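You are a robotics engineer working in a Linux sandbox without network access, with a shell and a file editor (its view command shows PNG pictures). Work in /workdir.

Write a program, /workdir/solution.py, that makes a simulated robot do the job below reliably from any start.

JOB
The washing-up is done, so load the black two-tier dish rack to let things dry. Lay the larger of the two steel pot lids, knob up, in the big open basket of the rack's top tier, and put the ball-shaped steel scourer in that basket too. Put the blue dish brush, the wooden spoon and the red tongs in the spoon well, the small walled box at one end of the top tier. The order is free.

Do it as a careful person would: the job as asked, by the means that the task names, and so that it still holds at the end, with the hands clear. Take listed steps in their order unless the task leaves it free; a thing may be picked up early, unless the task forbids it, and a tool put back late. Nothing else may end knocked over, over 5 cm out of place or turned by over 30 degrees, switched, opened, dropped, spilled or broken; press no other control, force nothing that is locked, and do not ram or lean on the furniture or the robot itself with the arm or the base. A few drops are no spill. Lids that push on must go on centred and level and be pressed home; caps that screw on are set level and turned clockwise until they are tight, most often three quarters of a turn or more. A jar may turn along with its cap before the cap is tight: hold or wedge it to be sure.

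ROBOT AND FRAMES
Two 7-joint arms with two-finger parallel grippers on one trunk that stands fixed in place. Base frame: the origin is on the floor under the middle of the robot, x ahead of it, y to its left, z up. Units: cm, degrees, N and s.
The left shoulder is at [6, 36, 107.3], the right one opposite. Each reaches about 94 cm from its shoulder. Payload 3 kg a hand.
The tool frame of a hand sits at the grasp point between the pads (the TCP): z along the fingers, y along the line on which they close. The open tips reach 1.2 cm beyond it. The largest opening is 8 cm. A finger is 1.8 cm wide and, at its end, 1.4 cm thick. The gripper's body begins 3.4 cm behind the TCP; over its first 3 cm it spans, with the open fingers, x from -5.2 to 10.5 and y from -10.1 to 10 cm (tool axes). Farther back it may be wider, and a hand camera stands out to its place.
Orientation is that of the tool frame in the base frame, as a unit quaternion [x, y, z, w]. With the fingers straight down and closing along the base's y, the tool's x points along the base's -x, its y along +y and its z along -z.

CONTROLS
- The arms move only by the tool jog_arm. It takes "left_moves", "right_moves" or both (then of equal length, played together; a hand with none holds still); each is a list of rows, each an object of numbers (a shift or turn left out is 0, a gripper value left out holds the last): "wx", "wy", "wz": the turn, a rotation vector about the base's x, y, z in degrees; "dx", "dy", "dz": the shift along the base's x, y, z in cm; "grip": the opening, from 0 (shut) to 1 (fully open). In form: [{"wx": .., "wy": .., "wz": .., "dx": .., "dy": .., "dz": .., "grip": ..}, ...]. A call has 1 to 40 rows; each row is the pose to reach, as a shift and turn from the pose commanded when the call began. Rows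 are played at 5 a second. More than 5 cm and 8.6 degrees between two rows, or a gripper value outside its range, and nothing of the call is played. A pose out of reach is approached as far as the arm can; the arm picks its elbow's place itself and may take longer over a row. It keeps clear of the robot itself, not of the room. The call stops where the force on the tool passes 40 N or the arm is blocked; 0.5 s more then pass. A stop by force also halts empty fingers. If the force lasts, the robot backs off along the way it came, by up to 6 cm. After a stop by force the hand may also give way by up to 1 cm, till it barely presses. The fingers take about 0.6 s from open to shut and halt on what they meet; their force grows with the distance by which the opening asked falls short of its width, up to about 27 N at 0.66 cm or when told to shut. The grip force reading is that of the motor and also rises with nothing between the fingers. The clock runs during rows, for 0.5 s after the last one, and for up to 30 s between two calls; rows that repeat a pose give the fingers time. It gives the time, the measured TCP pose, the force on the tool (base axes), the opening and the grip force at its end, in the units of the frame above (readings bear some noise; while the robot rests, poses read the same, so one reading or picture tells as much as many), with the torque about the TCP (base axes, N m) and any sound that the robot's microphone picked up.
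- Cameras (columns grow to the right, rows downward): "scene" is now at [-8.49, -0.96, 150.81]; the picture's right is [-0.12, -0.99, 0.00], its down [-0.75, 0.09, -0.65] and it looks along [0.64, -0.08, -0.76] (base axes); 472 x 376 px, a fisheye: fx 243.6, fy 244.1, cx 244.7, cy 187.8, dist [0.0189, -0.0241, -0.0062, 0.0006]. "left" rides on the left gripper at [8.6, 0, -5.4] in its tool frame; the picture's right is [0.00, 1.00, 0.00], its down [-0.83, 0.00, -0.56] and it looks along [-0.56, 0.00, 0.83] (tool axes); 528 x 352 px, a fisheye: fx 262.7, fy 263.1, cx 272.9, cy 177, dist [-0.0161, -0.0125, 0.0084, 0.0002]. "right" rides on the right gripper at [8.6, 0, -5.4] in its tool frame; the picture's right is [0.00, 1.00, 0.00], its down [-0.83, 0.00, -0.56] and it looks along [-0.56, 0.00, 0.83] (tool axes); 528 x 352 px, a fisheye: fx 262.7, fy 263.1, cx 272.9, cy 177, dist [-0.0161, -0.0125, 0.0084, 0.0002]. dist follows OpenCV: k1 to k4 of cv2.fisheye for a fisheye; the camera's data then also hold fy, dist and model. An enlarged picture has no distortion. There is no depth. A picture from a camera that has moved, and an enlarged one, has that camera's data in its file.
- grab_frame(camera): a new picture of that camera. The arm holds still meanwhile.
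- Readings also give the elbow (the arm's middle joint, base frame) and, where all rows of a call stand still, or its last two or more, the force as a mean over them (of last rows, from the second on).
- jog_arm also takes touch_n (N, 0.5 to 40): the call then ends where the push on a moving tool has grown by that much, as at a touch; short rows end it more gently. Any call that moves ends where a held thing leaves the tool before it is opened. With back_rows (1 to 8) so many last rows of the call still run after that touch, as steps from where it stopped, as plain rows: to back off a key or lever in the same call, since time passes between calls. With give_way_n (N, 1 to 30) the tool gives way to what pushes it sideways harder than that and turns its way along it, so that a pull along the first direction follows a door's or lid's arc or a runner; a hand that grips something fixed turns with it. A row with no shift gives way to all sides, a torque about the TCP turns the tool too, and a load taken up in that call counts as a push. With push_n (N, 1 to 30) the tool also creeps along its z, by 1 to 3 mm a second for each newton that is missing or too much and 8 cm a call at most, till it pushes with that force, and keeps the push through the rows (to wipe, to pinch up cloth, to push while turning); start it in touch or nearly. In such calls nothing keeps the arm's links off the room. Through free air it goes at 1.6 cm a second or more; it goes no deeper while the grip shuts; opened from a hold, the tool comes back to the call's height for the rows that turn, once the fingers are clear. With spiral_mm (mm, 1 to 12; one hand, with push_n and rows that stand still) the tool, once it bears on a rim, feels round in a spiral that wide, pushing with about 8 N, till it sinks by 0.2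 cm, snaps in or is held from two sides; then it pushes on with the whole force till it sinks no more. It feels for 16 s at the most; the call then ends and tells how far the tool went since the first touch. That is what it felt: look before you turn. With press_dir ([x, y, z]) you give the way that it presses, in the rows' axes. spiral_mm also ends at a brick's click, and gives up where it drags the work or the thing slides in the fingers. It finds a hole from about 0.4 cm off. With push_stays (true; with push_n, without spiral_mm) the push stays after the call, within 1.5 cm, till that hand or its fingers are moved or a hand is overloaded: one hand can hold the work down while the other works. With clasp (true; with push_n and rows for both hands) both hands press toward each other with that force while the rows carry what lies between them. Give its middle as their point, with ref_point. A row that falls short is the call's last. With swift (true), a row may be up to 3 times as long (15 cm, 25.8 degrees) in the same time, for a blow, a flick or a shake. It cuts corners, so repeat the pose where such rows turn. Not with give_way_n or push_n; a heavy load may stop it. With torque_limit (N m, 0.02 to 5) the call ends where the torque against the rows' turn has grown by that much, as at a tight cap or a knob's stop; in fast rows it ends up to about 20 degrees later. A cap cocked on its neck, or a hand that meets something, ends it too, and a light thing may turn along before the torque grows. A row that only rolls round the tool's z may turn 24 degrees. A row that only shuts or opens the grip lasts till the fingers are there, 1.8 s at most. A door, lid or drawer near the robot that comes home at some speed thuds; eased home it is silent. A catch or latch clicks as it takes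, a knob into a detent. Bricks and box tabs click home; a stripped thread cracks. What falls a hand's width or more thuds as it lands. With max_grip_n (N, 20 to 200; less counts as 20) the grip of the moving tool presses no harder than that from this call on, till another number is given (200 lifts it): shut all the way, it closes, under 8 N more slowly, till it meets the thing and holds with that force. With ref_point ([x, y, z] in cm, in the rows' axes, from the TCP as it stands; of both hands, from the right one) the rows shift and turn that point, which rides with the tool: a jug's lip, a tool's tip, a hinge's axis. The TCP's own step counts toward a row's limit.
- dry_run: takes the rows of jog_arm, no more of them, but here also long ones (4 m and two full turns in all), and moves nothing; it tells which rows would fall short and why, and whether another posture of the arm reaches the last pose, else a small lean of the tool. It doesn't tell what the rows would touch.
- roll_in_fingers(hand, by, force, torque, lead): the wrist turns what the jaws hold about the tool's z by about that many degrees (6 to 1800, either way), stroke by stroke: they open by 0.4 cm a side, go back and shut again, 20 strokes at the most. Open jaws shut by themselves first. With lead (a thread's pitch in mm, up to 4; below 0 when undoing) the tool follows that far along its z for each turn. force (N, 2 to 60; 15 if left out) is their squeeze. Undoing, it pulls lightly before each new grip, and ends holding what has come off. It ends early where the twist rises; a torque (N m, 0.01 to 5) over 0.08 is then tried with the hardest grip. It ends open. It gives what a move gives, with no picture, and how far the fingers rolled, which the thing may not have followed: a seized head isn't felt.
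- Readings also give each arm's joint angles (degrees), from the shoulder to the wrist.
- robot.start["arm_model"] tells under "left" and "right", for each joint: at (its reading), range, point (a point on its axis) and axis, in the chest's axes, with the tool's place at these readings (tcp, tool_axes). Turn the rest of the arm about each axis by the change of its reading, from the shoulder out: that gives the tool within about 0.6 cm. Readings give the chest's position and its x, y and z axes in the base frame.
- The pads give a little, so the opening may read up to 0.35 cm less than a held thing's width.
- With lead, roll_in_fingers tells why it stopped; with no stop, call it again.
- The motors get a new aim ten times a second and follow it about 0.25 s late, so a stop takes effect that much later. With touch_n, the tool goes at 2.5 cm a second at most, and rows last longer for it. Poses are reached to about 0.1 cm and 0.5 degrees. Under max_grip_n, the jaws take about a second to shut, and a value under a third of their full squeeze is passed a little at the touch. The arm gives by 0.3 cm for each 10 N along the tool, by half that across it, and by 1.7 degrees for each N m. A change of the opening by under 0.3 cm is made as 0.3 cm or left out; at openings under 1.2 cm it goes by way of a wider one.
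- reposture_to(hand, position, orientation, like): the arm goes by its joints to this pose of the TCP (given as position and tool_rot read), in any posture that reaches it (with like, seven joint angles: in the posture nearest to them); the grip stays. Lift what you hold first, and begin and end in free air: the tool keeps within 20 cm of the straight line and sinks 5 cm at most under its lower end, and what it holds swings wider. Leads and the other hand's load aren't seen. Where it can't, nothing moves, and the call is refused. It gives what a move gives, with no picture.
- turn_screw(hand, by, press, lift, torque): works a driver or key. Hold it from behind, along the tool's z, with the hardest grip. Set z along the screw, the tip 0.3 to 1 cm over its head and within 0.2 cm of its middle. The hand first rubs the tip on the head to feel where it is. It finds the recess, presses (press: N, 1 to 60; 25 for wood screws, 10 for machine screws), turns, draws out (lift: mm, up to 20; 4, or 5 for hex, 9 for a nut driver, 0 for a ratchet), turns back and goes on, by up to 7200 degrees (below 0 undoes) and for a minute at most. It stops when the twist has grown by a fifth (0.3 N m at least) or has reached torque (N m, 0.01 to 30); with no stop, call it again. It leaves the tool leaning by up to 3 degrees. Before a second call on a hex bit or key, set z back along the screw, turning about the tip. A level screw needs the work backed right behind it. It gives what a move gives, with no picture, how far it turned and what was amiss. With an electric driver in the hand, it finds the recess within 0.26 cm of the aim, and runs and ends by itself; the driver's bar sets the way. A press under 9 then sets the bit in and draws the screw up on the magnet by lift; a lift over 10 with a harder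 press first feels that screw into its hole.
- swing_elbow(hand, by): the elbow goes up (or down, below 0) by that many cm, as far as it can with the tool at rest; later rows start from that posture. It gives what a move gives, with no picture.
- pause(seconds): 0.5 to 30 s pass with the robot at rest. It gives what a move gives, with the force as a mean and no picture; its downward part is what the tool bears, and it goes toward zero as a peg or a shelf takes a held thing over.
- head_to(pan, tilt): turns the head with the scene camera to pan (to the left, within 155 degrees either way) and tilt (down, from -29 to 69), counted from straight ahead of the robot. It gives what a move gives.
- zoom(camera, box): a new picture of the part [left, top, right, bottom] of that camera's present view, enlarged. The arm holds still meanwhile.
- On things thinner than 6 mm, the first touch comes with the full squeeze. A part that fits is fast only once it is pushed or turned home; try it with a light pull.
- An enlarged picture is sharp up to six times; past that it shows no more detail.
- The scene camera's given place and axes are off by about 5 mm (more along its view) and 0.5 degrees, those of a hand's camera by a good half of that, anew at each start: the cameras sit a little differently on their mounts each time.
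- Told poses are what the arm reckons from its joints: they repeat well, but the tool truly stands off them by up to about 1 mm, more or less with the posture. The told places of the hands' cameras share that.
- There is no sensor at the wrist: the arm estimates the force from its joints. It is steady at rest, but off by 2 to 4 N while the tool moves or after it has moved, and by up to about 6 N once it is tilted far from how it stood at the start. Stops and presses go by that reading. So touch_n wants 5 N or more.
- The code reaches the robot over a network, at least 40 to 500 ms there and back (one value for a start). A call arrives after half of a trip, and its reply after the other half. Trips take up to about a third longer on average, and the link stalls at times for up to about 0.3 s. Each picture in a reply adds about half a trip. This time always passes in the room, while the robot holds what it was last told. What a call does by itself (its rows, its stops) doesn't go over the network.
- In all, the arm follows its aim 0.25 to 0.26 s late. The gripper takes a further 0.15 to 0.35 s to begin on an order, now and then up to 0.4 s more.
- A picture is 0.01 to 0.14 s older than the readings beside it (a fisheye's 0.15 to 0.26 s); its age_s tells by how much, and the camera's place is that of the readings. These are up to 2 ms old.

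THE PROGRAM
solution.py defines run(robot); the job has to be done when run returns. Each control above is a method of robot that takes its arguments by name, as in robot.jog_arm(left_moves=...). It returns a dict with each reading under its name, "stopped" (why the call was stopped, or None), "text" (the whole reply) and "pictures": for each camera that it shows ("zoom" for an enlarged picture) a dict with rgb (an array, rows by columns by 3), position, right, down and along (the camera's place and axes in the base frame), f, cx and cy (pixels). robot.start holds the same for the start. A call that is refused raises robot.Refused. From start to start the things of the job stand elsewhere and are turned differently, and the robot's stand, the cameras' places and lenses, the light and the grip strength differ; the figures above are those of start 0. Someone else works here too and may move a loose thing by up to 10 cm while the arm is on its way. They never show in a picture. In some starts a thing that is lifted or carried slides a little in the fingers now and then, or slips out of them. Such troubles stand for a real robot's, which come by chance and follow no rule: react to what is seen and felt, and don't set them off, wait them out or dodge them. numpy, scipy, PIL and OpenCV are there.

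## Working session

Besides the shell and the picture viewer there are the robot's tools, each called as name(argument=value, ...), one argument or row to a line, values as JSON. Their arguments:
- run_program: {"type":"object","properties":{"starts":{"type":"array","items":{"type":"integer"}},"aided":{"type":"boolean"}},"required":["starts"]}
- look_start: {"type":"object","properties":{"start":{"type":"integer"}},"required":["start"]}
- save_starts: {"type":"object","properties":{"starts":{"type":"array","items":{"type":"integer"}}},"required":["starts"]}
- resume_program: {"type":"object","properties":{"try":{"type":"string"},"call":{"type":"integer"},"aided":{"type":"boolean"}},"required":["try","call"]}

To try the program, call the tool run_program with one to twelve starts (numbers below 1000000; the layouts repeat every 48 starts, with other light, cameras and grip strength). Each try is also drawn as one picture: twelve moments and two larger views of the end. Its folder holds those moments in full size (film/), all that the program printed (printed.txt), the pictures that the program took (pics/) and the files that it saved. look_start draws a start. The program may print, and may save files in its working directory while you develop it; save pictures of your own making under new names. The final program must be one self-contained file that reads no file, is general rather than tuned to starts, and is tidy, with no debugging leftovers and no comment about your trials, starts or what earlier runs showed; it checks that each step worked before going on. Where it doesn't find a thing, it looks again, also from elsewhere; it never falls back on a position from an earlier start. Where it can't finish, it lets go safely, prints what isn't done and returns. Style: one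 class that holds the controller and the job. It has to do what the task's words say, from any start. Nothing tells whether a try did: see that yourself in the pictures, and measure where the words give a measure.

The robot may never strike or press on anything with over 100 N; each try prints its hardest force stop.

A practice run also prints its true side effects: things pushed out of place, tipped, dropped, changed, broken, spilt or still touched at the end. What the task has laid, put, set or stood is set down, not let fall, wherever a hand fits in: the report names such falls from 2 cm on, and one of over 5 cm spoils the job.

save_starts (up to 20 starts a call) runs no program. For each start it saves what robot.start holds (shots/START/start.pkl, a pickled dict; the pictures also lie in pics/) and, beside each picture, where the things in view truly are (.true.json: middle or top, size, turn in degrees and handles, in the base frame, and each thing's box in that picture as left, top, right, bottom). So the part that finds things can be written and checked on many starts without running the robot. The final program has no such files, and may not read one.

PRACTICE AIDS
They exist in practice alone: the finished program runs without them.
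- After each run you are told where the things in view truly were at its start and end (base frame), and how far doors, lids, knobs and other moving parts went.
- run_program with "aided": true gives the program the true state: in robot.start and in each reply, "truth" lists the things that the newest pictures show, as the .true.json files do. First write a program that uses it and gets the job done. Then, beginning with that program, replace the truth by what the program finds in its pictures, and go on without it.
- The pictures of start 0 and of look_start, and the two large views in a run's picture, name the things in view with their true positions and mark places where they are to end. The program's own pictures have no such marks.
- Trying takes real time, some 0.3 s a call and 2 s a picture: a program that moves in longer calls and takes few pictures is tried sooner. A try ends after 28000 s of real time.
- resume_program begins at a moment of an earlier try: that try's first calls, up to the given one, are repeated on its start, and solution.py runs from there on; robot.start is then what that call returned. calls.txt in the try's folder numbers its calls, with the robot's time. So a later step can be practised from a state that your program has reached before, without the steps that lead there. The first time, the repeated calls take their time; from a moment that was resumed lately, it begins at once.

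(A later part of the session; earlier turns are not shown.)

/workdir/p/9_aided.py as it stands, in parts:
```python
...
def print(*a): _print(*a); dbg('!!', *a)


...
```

```bash
cd /workdir; cat p/2_control.py
```

```text
class DishRackJob:
    """The controller and the job. A step that did not work raises RuntimeError."""

    def __init__(self, robot):
        self.robot = robot
        self.state = robot.start
        self.rack = None
        self.views = []
        self.relief = np.empty((0, 3))
        self.clutter = None
        self.margin = 1.0
        self.stowed = {}

    # Controller

    def command(self, control, **arguments):
        try:
            self.state = getattr(self.robot, control)(**arguments)
        except self.robot.Refused as refusal:
            raise RuntimeError(f'{control} was refused: {refusal}') from refusal

    def tool(self, hand):
        return pose(self.state[f'{hand}_position'], Rotation.from_quat(self.state[f'{hand}_tool_rot']).as_matrix())

    def joints(self, hand):
        return np.array(self.state[f'{hand}_joint angles'])

    def width(self, hand):
        return self.state[f'{hand}_gripper_width']

    def jog(self, hand, goal, speed=12, **options):
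        """Moves the tool in a straight line and returns how far it ended from the goal."""
        start = self.tool(hand)
        shift = goal[:3, 3] - start[:3, 3]
        twist = Rotation.from_matrix(goal[:3, :3] @ start[:3, :3].T).as_rotvec(degrees=True)
        count = min(40, int(max(5 * np.linalg.norm(shift) / speed, np.linalg.norm(twist) / 6)) + 1)
        rows = [dict(zip(('dx', 'dy', 'dz', 'wx', 'wy', 'wz'), (np.r_[shift, twist] * k / count).tolist()))
                for k in range(1, count + 1)]
        self.command('jog_arm', **{f'{hand}_moves': rows}, **options)
        return np.linalg.norm(goal[:3, 3] - self.tool(hand)[:3, 3])

    def grip(self, hand, opening):
        self.command('jog_arm', **{f'{hand}_moves': [{'grip': min(opening / FULL_OPENING, 1)}] * 2})

    def reposture(self, hand, joints):
        """Goes to the joint angles along a straight line in joint space."""
        start = self.joints(hand)
        count = int(np.abs(joints - start).max() / 75) + 1
        for stage in np.linspace(start, joints, count + 1)[1:]:
            goal = link_frames(hand, stage)[0, 7]
            self.command('reposture_to', hand=hand, position=goal[:3, 3].tolist(), like=stage.tolist(),
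                         orientation=Rotation.from_matrix(goal[:3, :3]).as_quat().tolist())
            if np.linalg.norm(goal[:3, 3] - self.tool(hand)[:3, 3]) > 2:
                raise RuntimeError(f'the {hand} arm was stopped on its way: {self.state["stopped"]}')

    def travel(self, hand, joints):
        """Takes the empty hand to the joint angles, by way of a raised posture if something is in the way."""
        start = self.joints(hand)
        if np.abs(joints - start).max() < 1:
            return
        raised = (start + joints) / 2
        raised[[1, 3, 5]] = -10, 85, 105
        for stages in ([start, joints], [start, raised, joints]):
            way = np.vstack([np.linspace(a, b, 16)[1:] for a, b in zip(stages, stages[1:])])
            room = self.arm_room(hand, way, hand_spheres(FULL_OPENING))
            if room.min() > min(3, room[0] - 0.5, room[-1] - 0.5):
                for stage in stages[1:]:
                    self.reposture(hand, stage)
                return
        raise RuntimeError(f'the {hand} arm has no free way')

    def go_to(self, hand, goal):
        goal = within_reach(hand, goal)
        joints, cost = self.postures(hand, goal[None, None], hand_spheres(FULL_OPENING), 2)
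        cost = cost[0] + 0.01 * np.abs(joints[0, :, 0] - self.joints(hand)).sum(1)
        if not np.isfinite(cost.min()):
            raise RuntimeError(f'the {hand} arm cannot get to {goal[:3, 3].round()}')
        self.travel(hand, joints[0, cost.argmin(), 0])

    def park(self, hand):
        self.go_to(hand, pose(np.array([40, -48, TRAVEL_HEIGHT + 8]) * mirror(hand)[:3], FINGERS_DOWN))

    def make_way_for(self, hand):
        self.park('left' if hand == 'right' else 'right')

    # Planning

    def rack_gap(self, points):
        local = (points - self.rack[:3, 3]) @ self.rack[:3, :3]
        return np.min([np.linalg.norm(local - np.clip(local, *box), axis=-1) for box in RACK_BOXES], axis=0)

    def room(self, centres, radii):
        """The least clearance of each set of spheres from the counter, the rack and the clutter."""
        gap = np.minimum(centres[..., 2] - COUNTER + 3, 12)
        if self.rack is not None:
            gap = np.minimum(gap, self.rack_gap(centres))
        if self.clutter is not None:
            gap = np.minimum(gap, self.clutter.query(centres, distance_upper_bound=10)[0])
        return (gap - radii).min(-1)

    def arm_room(self, hand, joints, on_tool):
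        """The clearance of the arm and of the spheres that ride on its tool, for each row of joint angles."""
        frames = link_frames(hand, joints)
        room = self.room(carried(frames[:, 7], on_tool), on_tool[:, 3])
        for link, spheres in ARM_SPHERES.items():
            spheres = np.array(spheres) * mirror(hand)
            room = np.minimum(room, self.room(carried(frames[:, link], spheres), spheres[:, 3] + 0.7))
        return room

    def postures(self, hand, paths, on_tool, margin, swivels=(-50, -25, 0, 25, 50)):
        """Follows each path of tool poses with several elbow postures.

        Returns the joint angles [path, posture, pose] and the cost [path, posture], which is infinite where the
        arm cannot follow or would touch something.
        """
        shape = len(paths), len(swivels)
        paths = np.repeat(paths, len(swivels), axis=0)
        joints = np.zeros((*paths.shape[:2], 7))
        cost = np.full(len(paths), np.inf)
        live = np.arange(len(paths))
        now = seed_joints(hand, paths[:, 0], np.tile(swivels, shape[0]))
        worst = np.zeros(len(paths))
        for step in np.arange(0, paths.shape[1] - 0.9, 0.5):
            goals = paths[live, int(step)]
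            goals = shifted(goals, (paths[live, int(step + 0.5), :3, 3] - goals[:, :3, 3]) / 2)
            now, reached = solve_joints(hand, goals, now, 12 if step else 30)
            room = self.arm_room(hand, now, on_tool)
            play = np.minimum(now - JOINT_LOW, JOINT_HIGH - now)
            strain = (np.maximum(3.5 - room, 0) ** 2 + (np.maximum(20 - play, 0) ** 2).sum(1) / 60
                      + (now[:, 4] / 70) ** 2 + (now[:, 2] / 90) ** 2)
            worst[live] = np.maximum(worst[live], strain)
            joints[live, int(step + 0.5)] = now
            good = reached & (room > margin)
            live, now = live[good], now[good]
            if not len(live):
                break
        cost[live] = worst[live]
        return joints.reshape(*shape, -1, 7), cost.reshape(shape)

    def avoid_all_but(self, name, place):
        """Takes what stands on the counter as clutter, except for the thing at this place."""
        spheres = SHAPES[name]
        distance = np.linalg.norm(self.relief[:, None, :2] - carried(place, spheres)[:, :2], axis=2)
        others = [self.relief[(distance - spheres[:, 3]).min(1) > 2.2]]
        if LID in self.stowed and name != LID:
            others.append(carried(self.stowed[LID], SHAPES[LID]) + SHAPES[LID][:, 3:] * UP)
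        self.clutter = cKDTree(np.vstack(others))

    @staticmethod
    def grasps(name, anywhere):
        """The ways to hold a thing, in its frame: the tool pose on coming down, that once it is held, and a cost.

        A utensil that goes into the well must be held far from its foot; else it may be held anywhere.
        """
        options = []
        if name in ROUND:
            for yaw, lean in product(range(0, 360, 15), (0, -18, 18)):
                grasp = pose([0, 0, 5 if name == LID else 2.4], turn(UP, yaw) @ turn(Y, lean) @ FINGERS_DOWN)
                options.append((grasp, grasp, abs(lean) / 9))
            return [np.array(column) for column in zip(*options)]
        spots = OTHER_HOLDS[name] + HOLDS[name] if anywhere else HOLDS[name]
        pitches = (-16, 0, 16) if anywhere else (-10, 0, 8, 16, 24)
        for (rank, spot), yaw, pitch, roll in product(enumerate(spots), (0, 180), pitches, (-20, -10, 0, 10, 20)):
            # The tongs are taken by one leg where a finger fits between the two. The pads turn them square to
            # themselves, which has to lift the other leg.
            legs = [leg for leg in (-1, 1) if leg * roll <= 0] if name == TONGS and spot > 12 else [0]
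            height = max(np.interp(spot, *SHAPES[name][:, [0, 2]].T), 1.4) + abs(roll) / 100
            for leg in legs:
                at = pose([0, 0, height], turn(UP, leg * LEG_ANGLE)) @ pose([spot, 0, 0])
                stance = pose([0, 0, 0], turn(Y, pitch) @ turn(UP, yaw) @ FINGERS_DOWN)
                grasp = at @ pose([0, 0, 0], turn(X, roll)) @ stance
                centres = carried(grasp, HAND_SPHERES)
                floor = 0.9 + 2.6 * (np.abs(centres[:, 1]) < 3) * (name == TONGS)
                if (centres[:, 2] - HAND_SPHERES[:, 3] > floor).all() and (name == TONGS or abs(roll) < 20):
                    options.append((grasp, at @ stance if name == TONGS else grasp, 0.7 * rank + (roll / 12) ** 2))
        return [np.array(column) for column in zip(*options)]

    def rack_goals(self, name):
        """Poses of a thing in the rack, their costs, and the shifts that lead out from there."""
        if name in ROUND:
            spot = [1.0, -3.4, ARCH_TOP - 0.6] if name == LID else [0.5, -17.6, 20.1]
            goals = [pose(spot, turn(UP, yaw)) for yaw in range(0, 360, 15)]
            costs = np.zeros(len(goals))
            way_out = [[0, 0, 2.5], [0, 0, RIM_TOP + 4 - spot[2]]]
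        else:
            foot = np.array([LANES[name][0], DIVIDER_Y + FOOT_ROOM[name], TIER_FLOOR])
            rest = np.array([LANES[name][1], RIM_Y - 1.1, RIM_TOP + (1.0 if name == SPOON else 2.2)])
            rolls = np.arange(-30, 31, 10)
            goals = [pointing(foot, rest - foot) @ pose([0, 0, 0], turn(X, roll)) for roll in rolls]
            costs = (rolls / 12) ** 2
            middle = (WELL_FRONT + WELL_BACK) / 2 - foot[0]
            way_out = [[0.3 * middle, 1, 4.5], [0.5 * middle, 10, 14]]
        return self.rack @ np.array(goals), costs, np.array(way_out) @ self.rack[:3, :3].T

    def plan_pick(self, hand, name, place, anywhere=False):
        """The ways in which the hand can take the thing, best first, as (cost, hold, tool poses, joint angles)."""
        grasps, holds, costs = self.grasps(name, anywhere)
        low = place @ grasps
        rise = max(TRAVEL_HEIGHT - low[0, 2, 3], 12)
        paths = np.stack([low] + [within_reach(hand, shifted(low, up * UP)) for up in (7, rise)], 1)
        joints, cost = self.postures(hand, paths, hand_spheres(PICK_OPENING[name]), self.margin)
        ways = [(cost[i].min() + costs[i], holds[i], paths[i], joints[i, cost[i].argmin()]) for i in range(len(paths))]
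        return sorted((way for way in ways if np.isfinite(way[0])), key=lambda way: way[0])

    def plan_move(self, hand, name, picks, goals, goal_costs, way_out, stage=2):
        """The best way to go on from one of the picks to one of the goals, or None.

        Both paths run from the thing outward; the arm crosses over between their poses of the given stage.
        """
        best = None
        for first in range(0, len(picks), 8):
            batch = picks[first:first + 8]
            if best and best['cost'] < batch[0][0] + 3:
                break
            low = np.array([goal @ hold for _, hold, _, _ in batch for goal in goals])
            paths = np.stack([low, shifted(low, way_out[0]), within_reach(hand, shifted(low, way_out[1]))], 1)
            joints, costs = self.postures(hand, paths, hand_spheres(RELEASE_OPENING[name]), 0.3, (-30, 0, 30))
            options = []
            for i, posture in zip(*np.nonzero(np.isfinite(costs))):
                pick = batch[i // len(goals)]
                swing = np.abs(joints[i, posture, stage] - pick[3][stage]).sum()
                cost = pick[0] + costs[i, posture] + goal_costs[i % len(goals)] + swing / 100
                options.append((cost, pick, paths[i], joints[i, posture]))
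            options.sort(key=lambda option: option[0])
            for cost, (_, hold, pick_path, pick_joints), put_path, put_joints in options[:12]:
                load = np.column_stack([carried(np.linalg.inv(hold), SHAPES[name]), SHAPES[name][:, 3]])
                way = np.vstack([np.linspace(pick_joints[1], pick_joints[stage], 8),
                                 np.linspace(pick_joints[stage], put_joints[stage], 16)])
                room = self.arm_room(hand, way, np.vstack([HAND_SPHERES, load]))
                if room.min() > min(1, room[0] - 0.3) and (not best or cost < best['cost']):
                    best = dict(cost=cost, hand=hand, hold=hold, stage=stage, pick=pick_path, pick_joints=pick_joints,
                                put=put_path, put_joints=put_joints)
        return best

    @staticmethod
    def hands_for(place):
        return sorted(HANDS, key=lambda hand: np.linalg.norm(SHOULDER[hand] - place[:3, 3]))

    def plan_stowing(self, name, place):
        """A move from the place straight into the rack, or None. Only the right arm reaches the basket."""
        for hand in ['right'] if name in ROUND else self.hands_for(place):
            plan = self.plan_move(hand, name, self.plan_pick(hand, name, place), *self.rack_goals(name))
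            if plan:
                return plan
        return None

    def is_free_spot(self, name, place):
        """Whether the thing could lie there on the counter."""
        centres = carried(place, SHAPES[name])
        depth = carried(np.linalg.inv(self.rack), centres)[:, 0] - COUNTER_FRONT
        return depth.mean() > 5.5 and depth.min() > -4 and self.room(centres, SHAPES[name][:, 3]) > 0.8

    def plan_relay(self, name, place):
        """A move to a spot on the counter from where the thing can be stowed, or None."""
        picks = {hand: self.plan_pick(hand, name, place, anywhere=True) for hand in self.hands_for(place)}
        if not any(picks.values()):
            return None
        if name in ROUND:
            spots = [self.rack @ pose([x, y, 0]) for x, y in product((-1, -4, -7), (36, 39, 43))]
        else:
            side = np.sign(carried(np.linalg.inv(self.rack), place[:3, 3])[1])
            spots = [self.rack @ pose([x, side * y, 0], turn(UP, yaw)) @ pose([-13, 0, 0])
                     for x, y, yaw in product((-2, 4), (41, 47, 56), range(0, 360, 45))]
            spots.sort(key=lambda spot: np.linalg.norm(carried(spot - place, SHAPES[name]), axis=1).mean())
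        ranked = []
        for index, spot in enumerate([spot for spot in spots if self.is_free_spot(name, spot)][:10]):
            onward = self.plan_stowing(name, spot)
            if onward:
                ranked.append((onward['cost'] + 0.4 * index, spot))
        ranked.sort(key=lambda option: option[0])
        way_out = np.outer([7, TRAVEL_HEIGHT - COUNTER], UP)
        for stage, (_, spot), hand in product((1, 2), ranked[:4], picks):
            yaws = range(-180, 180, 30) if name in ROUND else [0]
            goals = np.array([spot @ pose([0, 0, 0], turn(UP, yaw)) for yaw in yaws])
            plan = self.plan_move(hand, name, picks[hand], goals, np.zeros(len(goals)), way_out, stage)
            if plan:
                return plan
        return None

    def plan_push(self, name, place):
        """A push with shut fingers that swings a utensil round its foot to where it can be taken, or None."""
        if name in ROUND or place[2, 3] > COUNTER + 2:
            return None
        hand = self.hands_for(place)[0]
        ways = []
        for angle in (10, -10, 16, -16, 24, -24, 32, -32):
            after = place @ pose([0, 0, 0], turn(UP, angle))
            picks = self.plan_pick(hand, name, after, anywhere=True)
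            spheres = SHAPES[name][SHAPES[name][:, 0] > 12]
            if not picks or self.room(carried(after, spheres), spheres[:, 3]) < 0.5:
                continue
            # The fingers go between the legs of the tongs, and behind any other utensil.
            side = np.sign(angle)
            paths = []
            for spot, yaw, lean, pitch in product((19, 22), (90, -90), (0, 14, 28, 42), (-10, 0, 10)):
                stance = place[:3, :3] @ turn(X, -side * lean) @ turn(Y, pitch) @ turn(UP, yaw) @ FINGERS_DOWN
                contact = (0.128 * spot if name == TONGS else -0.7) - 1.1 - lean / 50
                begin, end = (pose(carried(at, [spot, side * y, 1.9 + abs(pitch) / 50]), stance)
                              for at, y in ((place, contact - 0.7), (after, contact)))
                if (carried(begin, HAND_SPHERES)[:, 2] - HAND_SPHERES[:, 3]).min() > COUNTER + 0.8:
                    outward = 0.3 * np.sin(np.radians(lean)) * side * place[:3, 1]
                    above = [within_reach(hand, shifted(at, up * UP + 7 * outward))
                             for at, up in product((begin, end), (7, 35))]
                    paths.append([above[1], above[0], begin, end, above[2], above[3]])
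            joints, cost = self.postures(hand, np.array(paths), hand_spheres(0), self.margin)
            i, posture = np.unravel_index(cost.argmin(), cost.shape)
            ways.append(dict(cost=picks[0][0] + cost[i, posture] + abs(angle) / 4, hand=hand, push=paths[i],
                             joints=joints[i, posture]))
        return min((way for way in ways if np.isfinite(way['cost'])), key=lambda way: way['cost'], default=None)

    def plan_step(self, name, place):
        """The next step that brings the thing nearer to the rack, with ample clearance if that can be had."""
        self.avoid_all_but(name, place)
        for self.margin, planner in product((1.0, 0.2), (self.plan_stowing, self.plan_relay, self.plan_push)):
            plan = planner(name, place)
            if plan:
                return dict(plan, into_rack=planner == self.plan_stowing)
        raise RuntimeError('the hands cannot get at it')
```

```bash
cd /workdir; cat p/3_vision.py p/4_job.py p/8_truth.py p/9_aided.py
```

```text
    # Seeing

    def picture(self, hand):
        """An undistorted picture from the hand's camera, with a mask of what the hand itself does not hide."""
        shot = self.robot.zoom(camera=hand, box=[100, 0, 450, 350])['pictures']['zoom']
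        return make_view(shot, self.tool(hand), self.width(hand))

    def look_from(self, hand, spot):
        """A picture from above, with the camera at this spot of the rack's frame."""
        stance = self.rack[:3, :3] @ turn(Y, 10) @ FINGERS_DOWN
        self.go_to(hand, pose(carried(self.rack, spot) - stance @ CAMERA_PLACE, stance))
        return self.picture(hand)

    def survey(self, zone, offset=(0, 0, 0)):
        """Looks at a zone from several sides and measures the relief of what stands there."""
        hand, spots, bounds, levels = ZONES[zone]
        self.make_way_for(hand)
        if self.width(hand) < FULL_OPENING - 0.3:
            self.grip(hand, FULL_OPENING)
        self.clutter = None
        self.views = [self.look_from(hand, np.add(spot, offset)) for spot in spots]
        self.area = self.rack[:2, 3] + bounds
        self.relief = measure_relief(self.views, self.area, COUNTER + levels)
        if len(self.relief):
            self.relief = self.relief[self.rack_gap(self.relief) > 2]

    # Handling

    def check_held(self, hand, name):
        low, high = HELD_WIDTH[name]
        if not low < self.width(hand) < high:
            raise RuntimeError(f'it is not in the fingers (opening {self.width(hand)} cm)')

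    def feel_to(self, hand, goal, tolerance=0.6, speed=4):
        """Moves on gently, and fails if the hand meets something before the goal."""
        for _ in range(2):
            if self.jog(hand, goal, speed, touch_n=8) < tolerance:
                return
        raise RuntimeError(f'the {hand} hand met something on its way')

    def pick(self, name, place, plan):
        hand, (low, hover, high) = plan['hand'], plan['pick']
        self.make_way_for(hand)
        self.travel(hand, plan['pick_joints'][2])
        self.grip(hand, PICK_OPENING[name])
        self.jog(hand, hover)
        low = self.recheck(hand, name, place) @ np.linalg.inv(place) @ low
        self.jog(hand, shifted(low, 4.5 * UP))
        self.feel_to(hand, low)
        self.grip(hand, 0)
        self.check_held(hand, name)
        self.spy('gripped', hand, name, plan)
        for goal in (hover, high)[:plan['stage']]:
            self.jog(hand, goal, 10)
            self.check_held(hand, name)

    def put(self, name, plan):
        hand, (low, near, high) = plan['hand'], plan['put']
        self.reposture(hand, plan['put_joints'][plan['stage']])
        self.check_held(hand, name)
        self.spy('carried', hand, name, plan)
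        self.feel_to(hand, near)
        self.check_held(hand, name)
        sink = 0 if name == SCOURER and plan['into_rack'] else 0.8
        early = 3.5 if name not in ROUND and plan['into_rack'] else 1.5
        if self.jog(hand, shifted(low, -sink * UP), 1.5, touch_n=6) > sink + early:
            self.feel_to(hand, shifted(low, -sink * UP), sink + early, 1.5)
        self.spy('lowered', hand, name, plan)
        opening = RELEASE_OPENING[name] if plan['into_rack'] else max(PICK_OPENING[name], self.width(hand) + 2.5)
        self.grip(hand, opening)
        self.feel_to(hand, shifted(self.tool(hand), 4.5 * UP))
        self.jog(hand, high)
        self.spy('left', hand, name, plan)

    def push(self, name, place, plan):
        hand, (_, hover, begin, end, after, high) = plan['hand'], plan['push']
        self.make_way_for(hand)
        self.travel(hand, plan['joints'][0])
        self.jog(hand, hover)
        correction = self.recheck(hand, name, place) @ np.linalg.inv(place)
        self.grip(hand, 0)
        self.feel_to(hand, correction @ begin)
        self.feel_to(hand, correction @ end, 3)
        self.jog(hand, after)
        self.jog(hand, high)

    def back_off(self, hand):
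        """Lets go of whatever the hand may hold and raises it."""
        self.grip(hand, FULL_OPENING)
        now = self.tool(hand)
        self.jog(hand, within_reach(hand, shifted(now, max(TRAVEL_HEIGHT - now[2, 3], 0) * UP)))

    # The job

    def stow(self, name):
        for _ in range(6):
            place = self.find(name)
            if place[2, 3] > COUNTER + 10:
                return
            plan = self.plan_step(name, place)
            self.spy('plan', plan['hand'], name, plan)
            try:
                if 'push' in plan:
                    self.push(name, place, plan)
                else:
                    self.pick(name, place, plan)
                    self.put(name, plan)
                    if plan['into_rack']:
                        self.stowed[name] = plan['put'][0] @ np.linalg.inv(plan['hold'])
                        return
            except RuntimeError as setback:
                print(f'{name}: {setback}')
                self.spy('setback', plan['hand'], name, plan)
                self.back_off(plan['hand'])

    def run(self):
        self.find_rack()
        for name in (LID, SCOURER, SPOON, TONGS, BRUSH):
            try:
                self.stow(name)
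            except RuntimeError as setback:
                print(f'{name}: {setback}')
        self.survey('rack')
        for hand in HANDS:
            self.park(hand)


TRUE_NAMES = {LID: 'large steel lid', SCOURER: 'steel scourer', TONGS: 'tongs', SPOON: 'wooden spoon', BRUSH: 'dish brush'}


def true_pose(name, t):
    c = np.array(t['centre']); R = turn(UP, t['yaw']); d = R[:, 0]
    if name == LID: return pose(c - [0, 0, 2.9])
    if name == SCOURER: return pose(c - [0, 0, 1.75])
    if name == SPOON: return pointing(c + 14.95 * d - [0, 0, 0.8], -d)
    if name == BRUSH: return pointing(c + 12.5 * d - [0, 0, 1.95], -d)
    return pointing(np.array(t['handles'][0]) - 9.3 * d - [0, 0, 1.5], d)


def true_rack(w):
    c = w.get('centre') or w.get('top')
    R = turn(UP, w['yaw'] + 180)
    return pose(np.array([c[0], c[1], COUNTER]) - R @ [-4.7, 15.05, 0], R)


import pickle, time
DBG = open('debug.txt', 'w')
_print = print
def dbg(*a): _print(*a, file=DBG, flush=True)
def print(*a): _print(*a); dbg('!!', *a)


class Tap:
    """Counts calls, logs replies and keeps the newest truth."""
    def __init__(self, robot):
        self.r, self.start, self.Refused, self.n, self.truth, self.fresh = robot, robot.start, robot.Refused, 0, {}, []
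        self.note(robot.start)

    def note(self, reply):
        if reply.get('truth') is not None and reply.get('pictures'):
            self.fresh = [t['name'] for t in reply['truth']]
            for t in reply['truth']: self.truth[t['name']] = t

    def __getattr__(self, name):
        def call(**kw):
            self.n += 1
            reply = getattr(self.r, name)(**kw); self.note(reply)
            extra = [l for l in reply['text'].split('\n') if not l.startswith(('left_', 'right_', 'chest', 'head', 'time_s')) and 'joints allow' not in l and l.strip() and not l.startswith('stops so far')]
            if name in ('jog_arm', 'reposture_to') and (reply.get('stopped') or extra):
                h = kw.get('hand') or ('left' if 'left_moves' in kw else 'right')
                dbg('   #%d %s t=%.0f %s F%s w%s' % (self.n, name, reply['time_s'], reply[h + '_position'], reply[h + '_contact_force'], reply[h + '_gripper_width']), (reply.get('stopped') or '')[:110], [e[:150] for e in extra if not e.startswith('stopped')])
            return reply
        return call


class Aided(DishRackJob):
    def __init__(self, robot):
        super().__init__(Tap(robot)); self.log = []; self.tag = ''
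        np.set_printoptions(precision=1, suppress=True, linewidth=200)

    def picture(self, hand):
        shot = self.robot.zoom(camera=hand, box=[100, 0, 450, 350])['pictures']['zoom']
        self.log.append(dict(tag=self.tag, n=self.robot.n, hand=hand, tool=self.tool(hand), width=self.width(hand), truth=dict(self.robot.truth), fresh=self.robot.fresh,
                             shot={k: v for k, v in shot.items() if k != 'rgb'}, png=cv2.imencode('.png', np.asarray(shot['rgb']))[1]))
        return make_view(shot, self.tool(hand), self.width(hand))

    def survey(self, zone, offset=(0, 0, 0)):
        self.tag = 'survey %s %d' % (zone, self.robot.n)
        super().survey(zone, offset)

    def true(self, name):
        return true_pose(name, self.robot.truth[TRUE_NAMES[name]])

    def find_rack(self):
        self.make_way_for('right')
        stance = turn(Y, 10) @ FINGERS_DOWN
        self.go_to('right', pose([58, -24, 146], stance)); self.tag = 'rack wide'; self.picture('right')
        self.rack = true_rack(self.robot.truth['dish rack spoon well'])
        self.tag = 'rack near'
        self.look_from('right', (-10, 0, 58))

    def find(self, name):
        zone = 'right' if name == TONGS else 'left'
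        self.survey(zone)
        place = self.true(name)
        local = carried(np.linalg.inv(self.rack), place[:3, 3])
        if local[2] > 10: self.survey('rack')
        elif (local[1] < 0) != (zone == 'right'): self.survey('right' if local[1] < 0 else 'left')
        return self.true(name)

    def recheck(self, hand, name, place):
        self.tag = 'hover ' + name
        self.picture(hand)
        now = self.true(name)
        if name in ROUND: now[:3, :3] = place[:3, :3]
        moved = np.abs(carried(now - place, SHAPES[name])).max()
        if moved > 1.5: raise RuntimeError('it has been moved by %.1f' % moved)
        return now

    def spy(self, tag, hand, name, plan):
        head = '#%d t=%.0f %s %s %s' % (self.robot.n, self.state['time_s'], name, tag, hand)
        if tag == 'plan':
            kind = 'push' if 'push' in plan else 'direct' if plan['into_rack'] else 'relay'
            dbg(head, kind, 'margin', self.margin, 'cost %.1f' % plan['cost'], 'at', self.true(name)[:3, 3], 'hold', plan.get('hold', np.eye(4))[:3, 3], (plan.get('pick') if kind != 'push' else plan['push'])[0][:3, 2])
            return
        if tag in ('gripped', 'lowered'): return
        self.tag = tag + ' ' + name
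        self.picture(hand)
        t = self.robot.truth[TRUE_NAMES[name]]
        inv = np.linalg.inv(self.tool(hand))
        held = ' in tool ' + str(carried(inv, t['centre'])) + str(carried(inv, t['handles'][0]) if t.get('handles') else '') if tag != 'left' else ''
        dbg(head, 'w', self.width(hand), 'rack', carried(np.linalg.inv(self.rack), t['centre']), 'tilt', t.get('tilt'), 'z', t['foot_top_z'], held, '' if TRUE_NAMES[name] in self.robot.fresh else 'STALE')


def run(robot):
    job = Aided(robot)
    try:
        job.run()
    finally:
        pickle.dump(job.log, open('log.pkl', 'wb'))
```

```bash
cd /workdir; for s in 1 3 4; do echo "=== $s"; cut -c1-260 runs/012_start$s/debug.txt; done
```

```text
=== 1
#14 t=16 large lid plan right direct margin 1.0 cost 1.4 at [65.5 13.1 86. ] hold [0. 0. 5.] [ 0.  0. -1.]
#27 t=42 large lid carried right w 4.03 rack [ 1.  -3.4 34.2] tilt 0 z [117.2, 123.3]  in tool [0.1 0.  2.2][ 0.1  0.  -0. ] 
   #30 jog_arm t=48 [64.66, -33.22, 113.31] F[0.6, -0.7, -0.4] w4.03 stopped in row 8 (right hand): the force on the tool changed by as much as was asked; the commanded pose now l []
#33 t=52 large lid left right w 7.05 rack [ 1.  -3.4 25.2] tilt 1 z [108.1, 114.2]  
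#45 t=66 scourer plan left relay margin 1.0 cost 0.5 at [63.8 31.1 86. ] hold [0.  0.  2.4] [ 0.  0. -1.]
   #56 reposture_to t=88 [63.63, 13.87, 95.48] F[1.2, -2.3, 1.4] w0.0 stopped (left hand): the held thing left the tool; the commanded pose is now the measured one []
!! scourer: the left arm was stopped on its way: stopped (left hand): the held thing left the tool; the commanded pose is now the measured one
#56 t=88 scourer setback left w 0.0 rack [ 1.2 51.7  1.7] tilt 0 z [86.0, 89.5]  in tool [-7.   4.   7.8] 
#68 t=102 scourer plan right direct margin 1.0 cost 8.1 at [64.8 21.8 86. ] hold [0.  0.  2.4] [ 0.3 -0.1 -1. ]
#80 t=127 scourer carried right w 4.08 rack [  0.6 -17.5  33.2] tilt 1 z [117.4, 121.0]  in tool [-0.1  0.   0.5] 
#86 t=139 scourer left right w 8.01 rack [  1.  -17.5  19.7] tilt 6 z [103.4, 107.9]  
#96 t=152 wooden spoon plan left direct margin 1.0 cost 5.7 at [50. 40. 86.] hold [21.   0.   1.5] [ 0.2 -0.2 -1. ]
   #104 jog_arm t=169 [71.05, 40.04, 87.99] F[0.8, -0.2, 1.6] w4.0 stopped in row 6 (left hand): the force on the tool changed by as much as was asked; the commanded pose now li []
   #109 reposture_to t=180 [61.01, 4.42, 132.74] F[1.7, -2.1, -1.5] w0.0 stopped (left hand): the held thing left the tool; the commanded pose is now the measured one ['heard: thud']
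!! wooden spoon: it is not in the fingers (opening 0.0 cm)
#109 t=180 wooden spoon setback left w 0.0 rack [-1.5 47.   0.9] tilt 8 z [85.7, 88.2]  in tool [-27.4 -14.9  36. ][-23.8 -17.1  40.1] 
#121 t=192 wooden spoon plan left direct margin 1.0 cost 3.0 at [63.2  2.2 86. ] hold [21.   0.   1.4] [ 0.  -0.3 -1. ]
   #131 jog_arm t=209 [61.79, 23.15, 110.5] F[1.7, -0.4, -0.9] w0.0 stopped in row 9 (left hand): the held thing left the tool; the commanded pose is now the measured one ['heard: thud']
!! wooden spoon: it is not in the fingers (opening 0.0 cm)
#131 t=209 wooden spoon setback left w 0.0 rack [-1.3 47.4  0.8] tilt 0 z [86.0, 87.6]  in tool [ 1.   0.1 24.3][ 6.9  0.1 22.9] 
#143 t=221 wooden spoon plan left direct margin 1.0 cost 3.0 at [63.3  2.6 86. ] hold [21.   0.   1.4] [ 0.  -0.3 -1. ]
   #153 jog_arm t=238 [61.84, 23.53, 107.06] F[1.5, -1.0, -0.1] w0.0 stopped in row 7 (left hand): the held thing left the tool; the commanded pose is now the measured one ['heard: thud']
!! wooden spoon: it is not in the fingers (opening 0.0 cm)
#153 t=238 wooden spoon setback left w 0.0 rack [-0.9 47.8  0.8] tilt 10 z [85.6, 88.1]  in tool [ 0.1  0.5 21. ][ 5.8  0.6 19.5] 
#165 t=253 wooden spoon plan left direct margin 1.0 cost 3.0 at [63.5  3.  86. ] hold [21.   0.   1.4] [ 0.  -0.3 -1. ]
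#176 t=274 wooden spoon carried left w 1.12 rack [-3.3 30.9 41.8] tilt 44 z [116.9, 138.8]  in tool [-5.6 -0.1  2.6][ 0.2 -0.   0.8] 
#182 t=290 wooden spoon left left w 2.42 rack [-1.5 20.2 26.8] tilt 39 z [102.8, 122.8]  
#192 t=300 tongs plan right push margin 1.0 cost 9.7 at [ 78.7 -55.3  86. ] hold [0. 0. 0.] [ 0.1  0.7 -0.7]
#211 t=330 tongs plan right direct margin 1.0 cost 7.0 at [ 79.3 -57.6  86.5] hold [16.2  2.1  1.8] [ 0.1  0.4 -0.9]
!! tongs: it is not in the fingers (opening 0.0 cm)
#218 t=341 tongs setback right w 0.0 rack [  4.1 -32.1   0.8] tilt 90 z [83.2, 90.5]  in tool [-3.2  0.4  2.9][-6.7  0.5  2.6] 
#229 t=352 tongs plan right direct margin 1.0 cost 11.5 at [ 78.8 -57.2  86.5] hold [20.1  2.6  1.8] [ 0.2  0.4 -0.9]
!! tongs: it is not in the fingers (opening 0.0 cm)
#236 t=364 tongs setback right w 0.0 rack [  3.  -29.9   0.8] tilt 90 z [83.2, 90.5]  in tool [-7.   0.6  3.9][-10.6   0.7   3.7] 
#247 t=380 tongs plan right push margin 0.2 cost 19.2 at [ 78.3 -57.   86.5] hold [0. 0. 0.] [-0.   0.7 -0.7]
#266 t=411 tongs plan right direct margin 1.0 cost 7.5 at [ 78.6 -57.6  86.5] hold [16.2  2.1  1.8] [ 0.1  0.4 -0.9]
!! tongs: it is not in the fingers (opening 0.0 cm)
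#273 t=423 tongs setback right w 0.0 rack [  3.  -31.6   0.8] tilt 90 z [83.2, 90.5]  in tool [-3.1  0.4  2.8][-6.7  0.5  2.6] 
#284 t=434 tongs plan right relay margin 1.0 cost 19.8 at [ 77.9 -57.1  86.5] hold [20.1  2.6  1.8] [ 0.2  0.4 -0.9]
   #292 jog_arm t=451 [58.17, -61.87, 88.4] F[1.6, -1.8, 4.6] w3.25 stopped in row 6 (right hand): the force on the tool changed by as much as was asked; the commanded pose now l []
!! tongs: it is not in the fingers (opening 0.0 cm)
#293 t=452 tongs setback right w 0.0 rack [  2.  -28.9   0.8] tilt 90 z [83.2, 90.5]  in tool [ 7.1 -0.7  4. ][10.6 -0.8  3.7] 
#307 t=474 dish brush plan left direct margin 1.0 cost 4.3 at [81.4 13.5 86. ] hold [19.   0.   1.7] [ 0.2  0.  -1. ]
#319 t=496 dish brush carried left w 2.44 rack [-7.4 27.7 42. ] tilt 49 z [117.1, 138.8]  in tool [-6.6  0.1 -0.2][-0.1  0.   0.4] 
   #322 jog_arm t=507 [54.04, -7.64, 118.26] F[1.7, -1.8, -1.6] w2.44 stopped in row 18 (left hand): the force on the tool changed by as much as was asked; the commanded pose now l []
#325 t=513 dish brush left left w 4.03 rack [-8.9 18.5 26.1] tilt 37 z [102.8, 121.4]  
=== 3
#14 t=17 large lid plan right direct margin 1.0 cost 3.3 at [67.2 17.2 86. ] hold [0. 0. 5.] [ 0.3 -0.1 -1. ]
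#26 t=42 large lid carried right w 4.03 rack [ 1.  -3.4 34.4] tilt 0 z [117.4, 123.3]  in tool [-0.6 -0.   1.9][ 0.1 -0.  -0.1] 
   #29 jog_arm t=49 [69.62, -28.22, 113.15] F[-1.4, 0.7, 1.7] w4.03 stopped in row 10 (right hand): the force on the tool changed by as much as was asked; the commanded pose now  []
#32 t=54 large lid left right w 7.05 rack [ 1.  -3.3 25.1] tilt 1 z [108.1, 114.2]  
#43 t=67 scourer plan left relay margin 1.0 cost 0.5 at [74.6 37.1 86. ] hold [0.  0.  2.4] [ 0.  0. -1.]
!! scourer: it has been moved by 7.0
#48 t=78 scourer setback left w 8.0 rack [-2.2 63.2  1.7] tilt 0 z [86.0, 89.5]  in tool [ 6.7 -4.8  7.7] 
#60 t=92 scourer plan left relay margin 1.0 cost 0.5 at [66.4 38.4 86. ] hold [0.  0.  2.4] [ 0.  0. -1.]
#70 t=113 scourer carried left w 4.23 rack [-1.  38.9  8.9] tilt 0 z [93.1, 96.7]  in tool [-0.1 -0.   0.5] 
   #73 jog_arm t=120 [67.64, 14.12, 88.33] F[0.1, 0.1, 1.3] w4.21 stopped in row 27 (left hand): the force on the tool changed by as much as was asked; the commanded pose now l []
#76 t=128 scourer left left w 8.0 rack [-1.1 39.   1.7] tilt 0 z [86.0, 89.5]  
#87 t=138 scourer plan right direct margin 1.0 cost 5.1 at [67.5 14.1 86. ] hold [0.  0.  2.4] [ 0.  0. -1.]
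#99 t=164 scourer carried right w 4.29 rack [  0.6 -17.4  33.2] tilt 0 z [117.5, 121.0]  in tool [-0.  -0.1  0.6] 
#105 t=178 scourer left right w 8.0 rack [  0.9 -17.7  19.6] tilt 3 z [103.5, 107.6]  
#116 t=190 wooden spoon plan left direct margin 1.0 cost 4.8 at [55. 45. 86.] hold [21.   0.   1.4] [-0.3  0.  -1. ]
   #124 jog_arm t=205 [76.1, 45.03, 87.51] F[0.6, -0.7, 1.3] w2.23 stopped in row 1 (left hand): the force on the tool passed its limit at 40 N (the readings are from after the  []
!! wooden spoon: it is not in the fingers (opening 2.23 cm)
#124 t=205 wooden spoon setback left w 2.23 rack [ 1.4 69.8  0.8] tilt 0 z [86.0, 87.6]  in tool [ 5.7 -0.   2.4][-0.2  0.1  0.9] 
#136 t=220 wooden spoon plan left direct margin 1.0 cost 4.8 at [55.1 44.7 86. ] hold [21.   0.   1.4] [-0.3 -0.  -1. ]
#148 t=244 wooden spoon carried left w 1.13 rack [-4.2 31.1 42. ] tilt 42 z [117.3, 138.8]  in tool [5.7 0.1 2.4][-0.1 -0.   0.8] 
   #153 jog_arm t=259 [67.27, -0.5, 121.7] F[0.5, -0.7, 0.4] w2.44  ['left hand out of reach, approached as far as the arm can: row 6 (row 6: the arm is stretched; short by 0.6 cm and 0.0 degrees)']
   #154 jog_arm t=260 [67.19, -0.5, 121.76] F[0.2, -1.0, 1.1] w2.44  ['left hand out of reach, approached as far as the arm can: row 1 (row 1: the arm is stretched; short by 0.6 cm and 0.0 degrees)']
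!! wooden spoon: the left hand met something on its way
#154 t=260 wooden spoon setback left w 2.44 rack [-1.4 20.1 26.8] tilt 39 z [102.9, 122.7]  in tool [7.6 0.3 6.3][1.8 0.3 5.1] 
#185 t=296 tongs plan right direct margin 1.0 cost 8.1 at [ 56.  -55.2  86. ] hold [16.2 -2.1  1.8] [-0.   0.4 -0.9]
   #192 jog_arm t=310 [71.33, -60.9, 88.34] F[1.3, -1.2, 4.9] w3.22 stopped in row 6 (right hand): the force on the tool changed by as much as was asked; the commanded pose now l []
#196 t=319 tongs carried right w 0.38 rack [-6.9 28.5 41.7] tilt 49 z [116.6, 138.8]  in tool [3.9 3.4 1.4][6.9 1.7 1.8] 
   #199 jog_arm t=330 [65.44, -4.02, 117.8] F[-0.3, -0.8, 1.4] w0.38 stopped in row 16 (right hand): the force on the tool changed by as much as was asked; the commanded pose now  []
#202 t=336 tongs left right w 1.97 rack [-7.1 20.1 27.1] tilt 38 z [103.5, 122.6]  
#212 t=348 dish brush plan left direct margin 1.0 cost 5.7 at [86.4 18.5 86. ] hold [23.   0.   1.5] [ 0.2  0.2 -1. ]
   #220 jog_arm t=362 [85.62, 41.42, 88.09] F[0.1, -0.5, 2.0] w4.99 stopped in row 6 (left hand): the force on the tool changed by as much as was asked; the commanded pose now li []
#224 t=372 dish brush carried left w 2.35 rack [-5.3 37.2 38.6] tilt 106 z [111.9, 137.4]  in tool [-8.3  0.1  8. ][-3.4 -0.   3.5] 
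   #227 jog_arm t=383 [58.76, 0.26, 121.16] F[1.1, -3.0, 0.8] w2.35 stopped in row 19 (left hand): the force on the tool changed by as much as was asked; the commanded pose now l []
   #228 jog_arm t=385 [58.71, 0.14, 121.25] F[1.5, -3.1, 3.7] w4.0  ['heard: thud']
   #229 jog_arm t=387 [58.73, 0.3, 125.68] F[1.5, -1.0, -0.1] w4.03  ['heard: thud']
#230 t=389 dish brush left left w 4.03 rack [-25.1   7.1 -84.8] tilt 142 z [-3.1, 5.6]  
=== 4
#14 t=15 large lid plan right direct margin 1.0 cost 1.1 at [66.1 12.8 86. ] hold [0. 0. 5.] [ 0.  0. -1.]
#25 t=38 large lid carried right w 4.06 rack [ 0.9 -3.5 34.4] tilt 0 z [117.4, 123.3]  in tool [ 0.1 -0.1  2. ][ 0.1 -0.1 -0.1] 
   #28 jog_arm t=44 [69.61, -28.29, 113.21] F[0.4, -0.4, -1.0] w4.06 stopped in row 9 (right hand): the force on the tool changed by as much as was asked; the commanded pose now l []
#31 t=49 large lid left right w 6.97 rack [ 0.9 -3.5 25.1] tilt 1 z [108.0, 114.2]  
#41 t=59 scourer plan left relay margin 1.0 cost 0.9 at [59.1 33.6 86. ] hold [0.  0.  2.4] [ 0.  0. -1.]
#52 t=80 scourer carried left w 4.34 rack [-1.  39.   8.9] tilt 1 z [93.1, 96.7]  in tool [0.  0.  0.5] 
   #55 jog_arm t=87 [67.66, 14.18, 88.3] F[0.6, 1.9, 1.3] w4.34 stopped in row 27 (left hand): the force on the tool changed by as much as was asked; the commanded pose now l []
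#58 t=94 scourer left left w 8.01 rack [-1.  39.   1.7] tilt 0 z [86.0, 89.5]  
#68 t=102 scourer plan right direct margin 1.0 cost 5.1 at [67.6 14.2 86. ] hold [0.  0.  2.4] [ 0.  0. -1.]
#80 t=127 scourer carried right w 4.24 rack [  0.5 -17.8  33.2] tilt 1 z [117.4, 121.0]  in tool [ 0.1 -0.1  0.6] 
#86 t=139 scourer left right w 8.01 rack [  0.9 -17.8  19.7] tilt 6 z [103.5, 107.9]  
#97 t=150 wooden spoon plan left direct margin 1.0 cost 4.8 at [55. 45. 86.] hold [21.   0.   1.4] [-0.3  0.  -1. ]
   #105 jog_arm t=163 [76.0, 44.94, 87.43] F[3.9, 0.2, 2.6] w1.12 stopped in row 1 (left hand): the force on the tool passed its limit at 40 N (the readings are from after the  []
#109 t=172 wooden spoon carried left w 1.22 rack [ 1.4 70.   0.8] tilt 0 z [86.0, 87.6]  in tool [-11.5   7.6  56. ][-12.1   1.8  57.4] 
#115 t=190 wooden spoon left left w 2.42 rack [ 1.4 70.   0.8] tilt 0 z [86.0, 87.6]  
#126 t=201 tongs plan right direct margin 0.2 cost 18.8 at [ 65.5 -54.3  86. ] hold [14.4 -1.8  1.8] [ 0.3  0.3 -0.9]
   #133 jog_arm t=216 [79.16, -59.35, 88.24] F[0.5, 0.7, 1.6] w3.17 stopped in row 6 (right hand): the force on the tool changed by as much as was asked; the commanded pose now l []
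#140 t=232 tongs carried right w 0.36 rack [-7.  28.6 41.7] tilt 49 z [116.6, 138.7]  in tool [-2.3 -3.5  0.4][-5.3 -1.7 -0.1] 
   #143 jog_arm t=242 [65.21, -5.15, 116.55] F[1.1, 0.0, -0.6] w0.36 stopped in row 16 (right hand): the force on the tool changed by as much as was asked; the commanded pose now  []
#146 t=248 tongs left right w 1.98 rack [-7.  20.1 27.1] tilt 38 z [103.5, 122.6]  
#158 t=262 dish brush plan left direct margin 1.0 cost 6.2 at [86.4 18.5 86. ] hold [23.   0.   1.5] [ 0.2  0.2 -1. ]
   #165 jog_arm t=275 [85.64, 41.48, 88.03] F[0.3, 2.8, 1.6] w4.99 stopped in row 6 (left hand): the force on the tool changed by as much as was asked; the commanded pose now li []
#169 t=284 dish brush carried left w 2.34 rack [-5.3 39.1 39.2] tilt 116 z [113.0, 137.5]  in tool [-6.8  0.1  9.4][-2.9  0.   4.1] 
   #172 jog_arm t=295 [58.75, 0.24, 121.1] F[-1.2, 1.6, 1.1] w2.34 stopped in row 19 (left hand): the force on the tool changed by as much as was asked; the commanded pose now l []
   #173 jog_arm t=297 [58.8, 0.25, 121.22] F[0.1, 0.2, 4.5] w3.98  ['heard: thud']
   #174 jog_arm t=299 [58.8, 0.35, 125.58] F[0.5, 3.8, 0.6] w4.03  ['heard: thud']
#175 t=301 dish brush left left w 4.03 rack [-39.   20.  -84.8] tilt 165 z [-3.0, 5.5]  
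```

View /workdir/runs/012_start3/film.png

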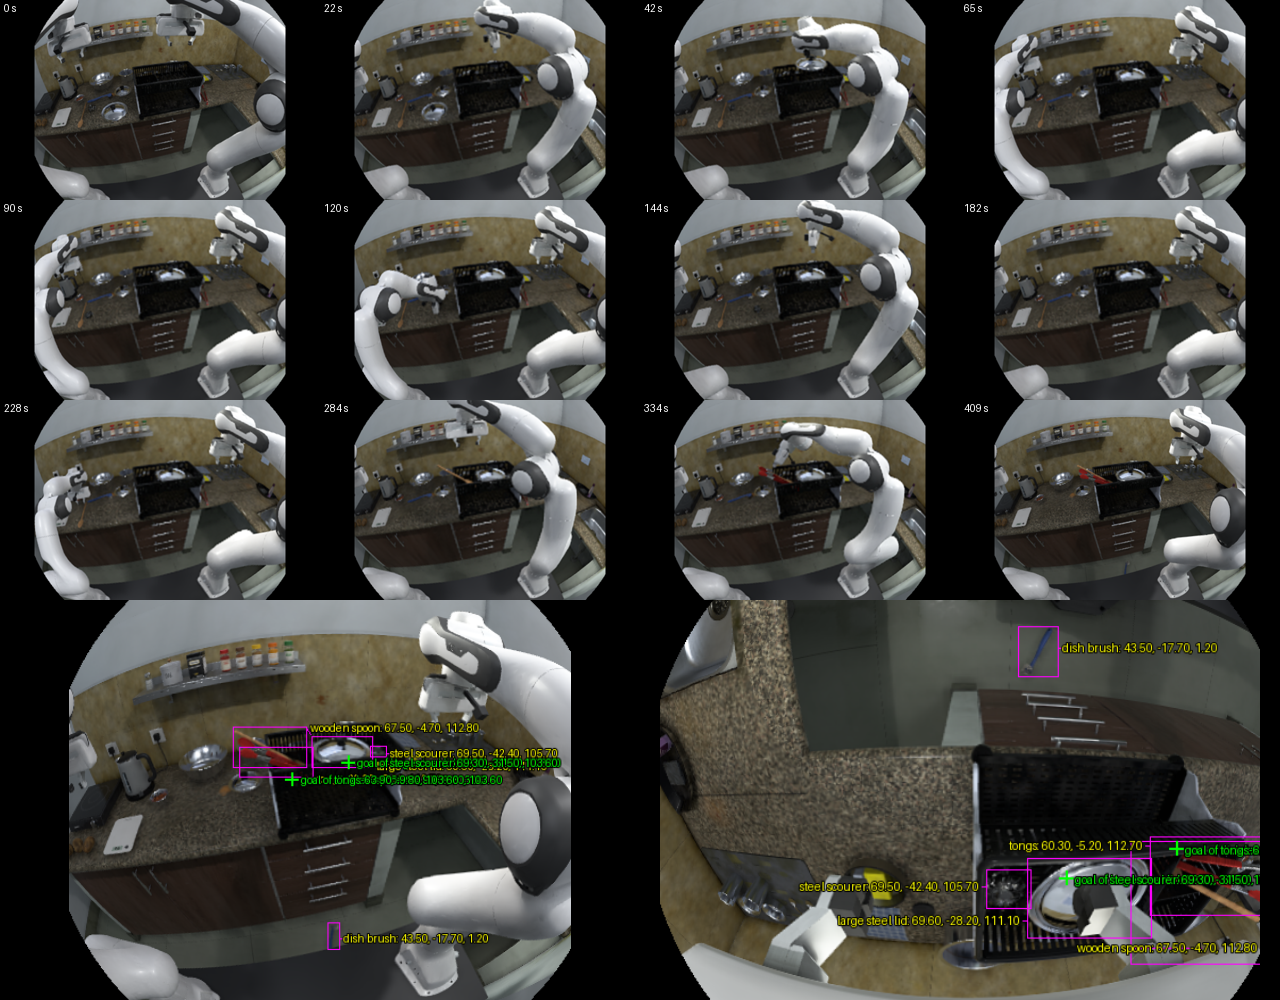

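```bash
cd /workdir; cat > ll.py <<'E'
import pickle,sys,cv2,numpy as np
def load(run): return pickle.load(open(f'/workdir/runs/{run}/log.pkl','rb'))
def img(e): return cv2.imdecode(e['png'],cv2.IMREAD_COLOR)
def sheet(ims,cols,out,gamma=0.7,scale=1):
    ims=[(255*(np.clip(i,0,255)/255.)**gamma).astype(np.uint8) for i in ims]
    if scale!=1: ims=[cv2.resize(i,None,fx=scale,fy=scale,interpolation=cv2.INTER_AREA if scale<1 else cv2.INTER_CUBIC) for i in ims]
    h=max(i.shape[0] for i in ims); w=max(i.shape[1] for i in ims)
    S=np.zeros((h*((len(ims)-1)//cols+1),w*cols,3),np.uint8)
    for k,i in enumerate(ims): S[k//cols*h:k//cols*h+i.shape[0],k%cols*w:k%cols*w+i.shape[1]]=i if i.ndim==3 else i[...,None]
    cv2.imwrite(out,S[...,::-1])
if __name__=='__main__':
    L=load(sys.argv[1])
    if len(sys.argv)==2: print('; '.join(f"{i}:{e['tag']}#{e['n']}" for i,e in enumerate(L)))
    else: sheet([img(L[int(i)]) for i in sys.argv[2:]],3,'a.png',scale=0.8)
E
python3 ll.py 012_start1
```

```text
0:rack wide#3; 1:rack near#5; 2:survey left 5#8; 3:survey left 5#10; 4:survey left 5#12; 5:survey left 5#14; 6:hover large lid#21; 7:carried large lid#28; 8:left large lid#34; 9:survey left 34#39; 10:survey left 34#41; 11:survey left 34#43; 12:survey left 34#45; 13:hover scourer#51; 14:setback scourer#57; 15:survey left 59#62; 16:survey left 59#64; 17:survey left 59#66; 18:survey left 59#68; 19:hover scourer#74; 20:carried scourer#81; 21:left scourer#87; 22:survey left 87#90; 23:survey left 87#92; 24:survey left 87#94; 25:survey left 87#96; 26:hover wooden spoon#102; 27:setback wooden spoon#110; 28:survey left 112#115; 29:survey left 112#117; 30:survey left 112#119; 31:survey left 112#121; 32:hover wooden spoon#126; 33:setback wooden spoon#132; 34:survey left 134#137; 35:survey left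 134#139; 36:survey left 134#141; 37:survey left 134#143; 38:hover wooden spoon#148; 39:setback wooden spoon#154; 40:survey left 156#159; 41:survey left 156#161; 42:survey left 156#163; 43:survey left 156#165; 44:hover wooden spoon#170; 45:carried wooden spoon#177; 46:left wooden spoon#183; 47:survey right 183#186; 48:survey right 183#188; 49:survey right 183#190; 50:survey right 183#192; 51:hover tongs#196; 52:survey right 201#205; 53:survey right 201#207; 54:survey right 201#209; 55:survey right 201#211; 56:hover tongs#215; 57:setback tongs#219; 58:survey right 221#223; 59:survey right 221#225; 60:survey right 221#227; 61:survey right 221#229; 62:hover tongs#233; 63:setback tongs#237; 64:survey right 239#241; 65:survey right 239#243; 66:survey right 239#245; 67:survey right 239#247; 68:hover tongs#251; 69:survey right 256#260; 70:survey right 256#262; 71:survey right 256#264; 72:survey right 256#266; 73:hover tongs#270; 74:setback tongs#274; 75:survey right 276#278; 76:survey right 276#280; 77:survey right 276#282; 78:survey right 276#284; 79:hover tongs#290; 80:setback tongs#294; 81:survey left 296#301; 82:survey left 296#303; 83:survey left 296#305; 84:survey left 296#307; 85:hover dish brush#313; 86:carried dish brush#320; 87:left dish brush#326; 88:survey rack 326#329; 89:survey rack 326#331; 90:survey rack 326#333; 91:survey rack 326#335
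```

```bash
cd /workdir; python3 ll.py 012_start1 48 51 53 56 57 62 45 86 87
```

```text
(no output)
```

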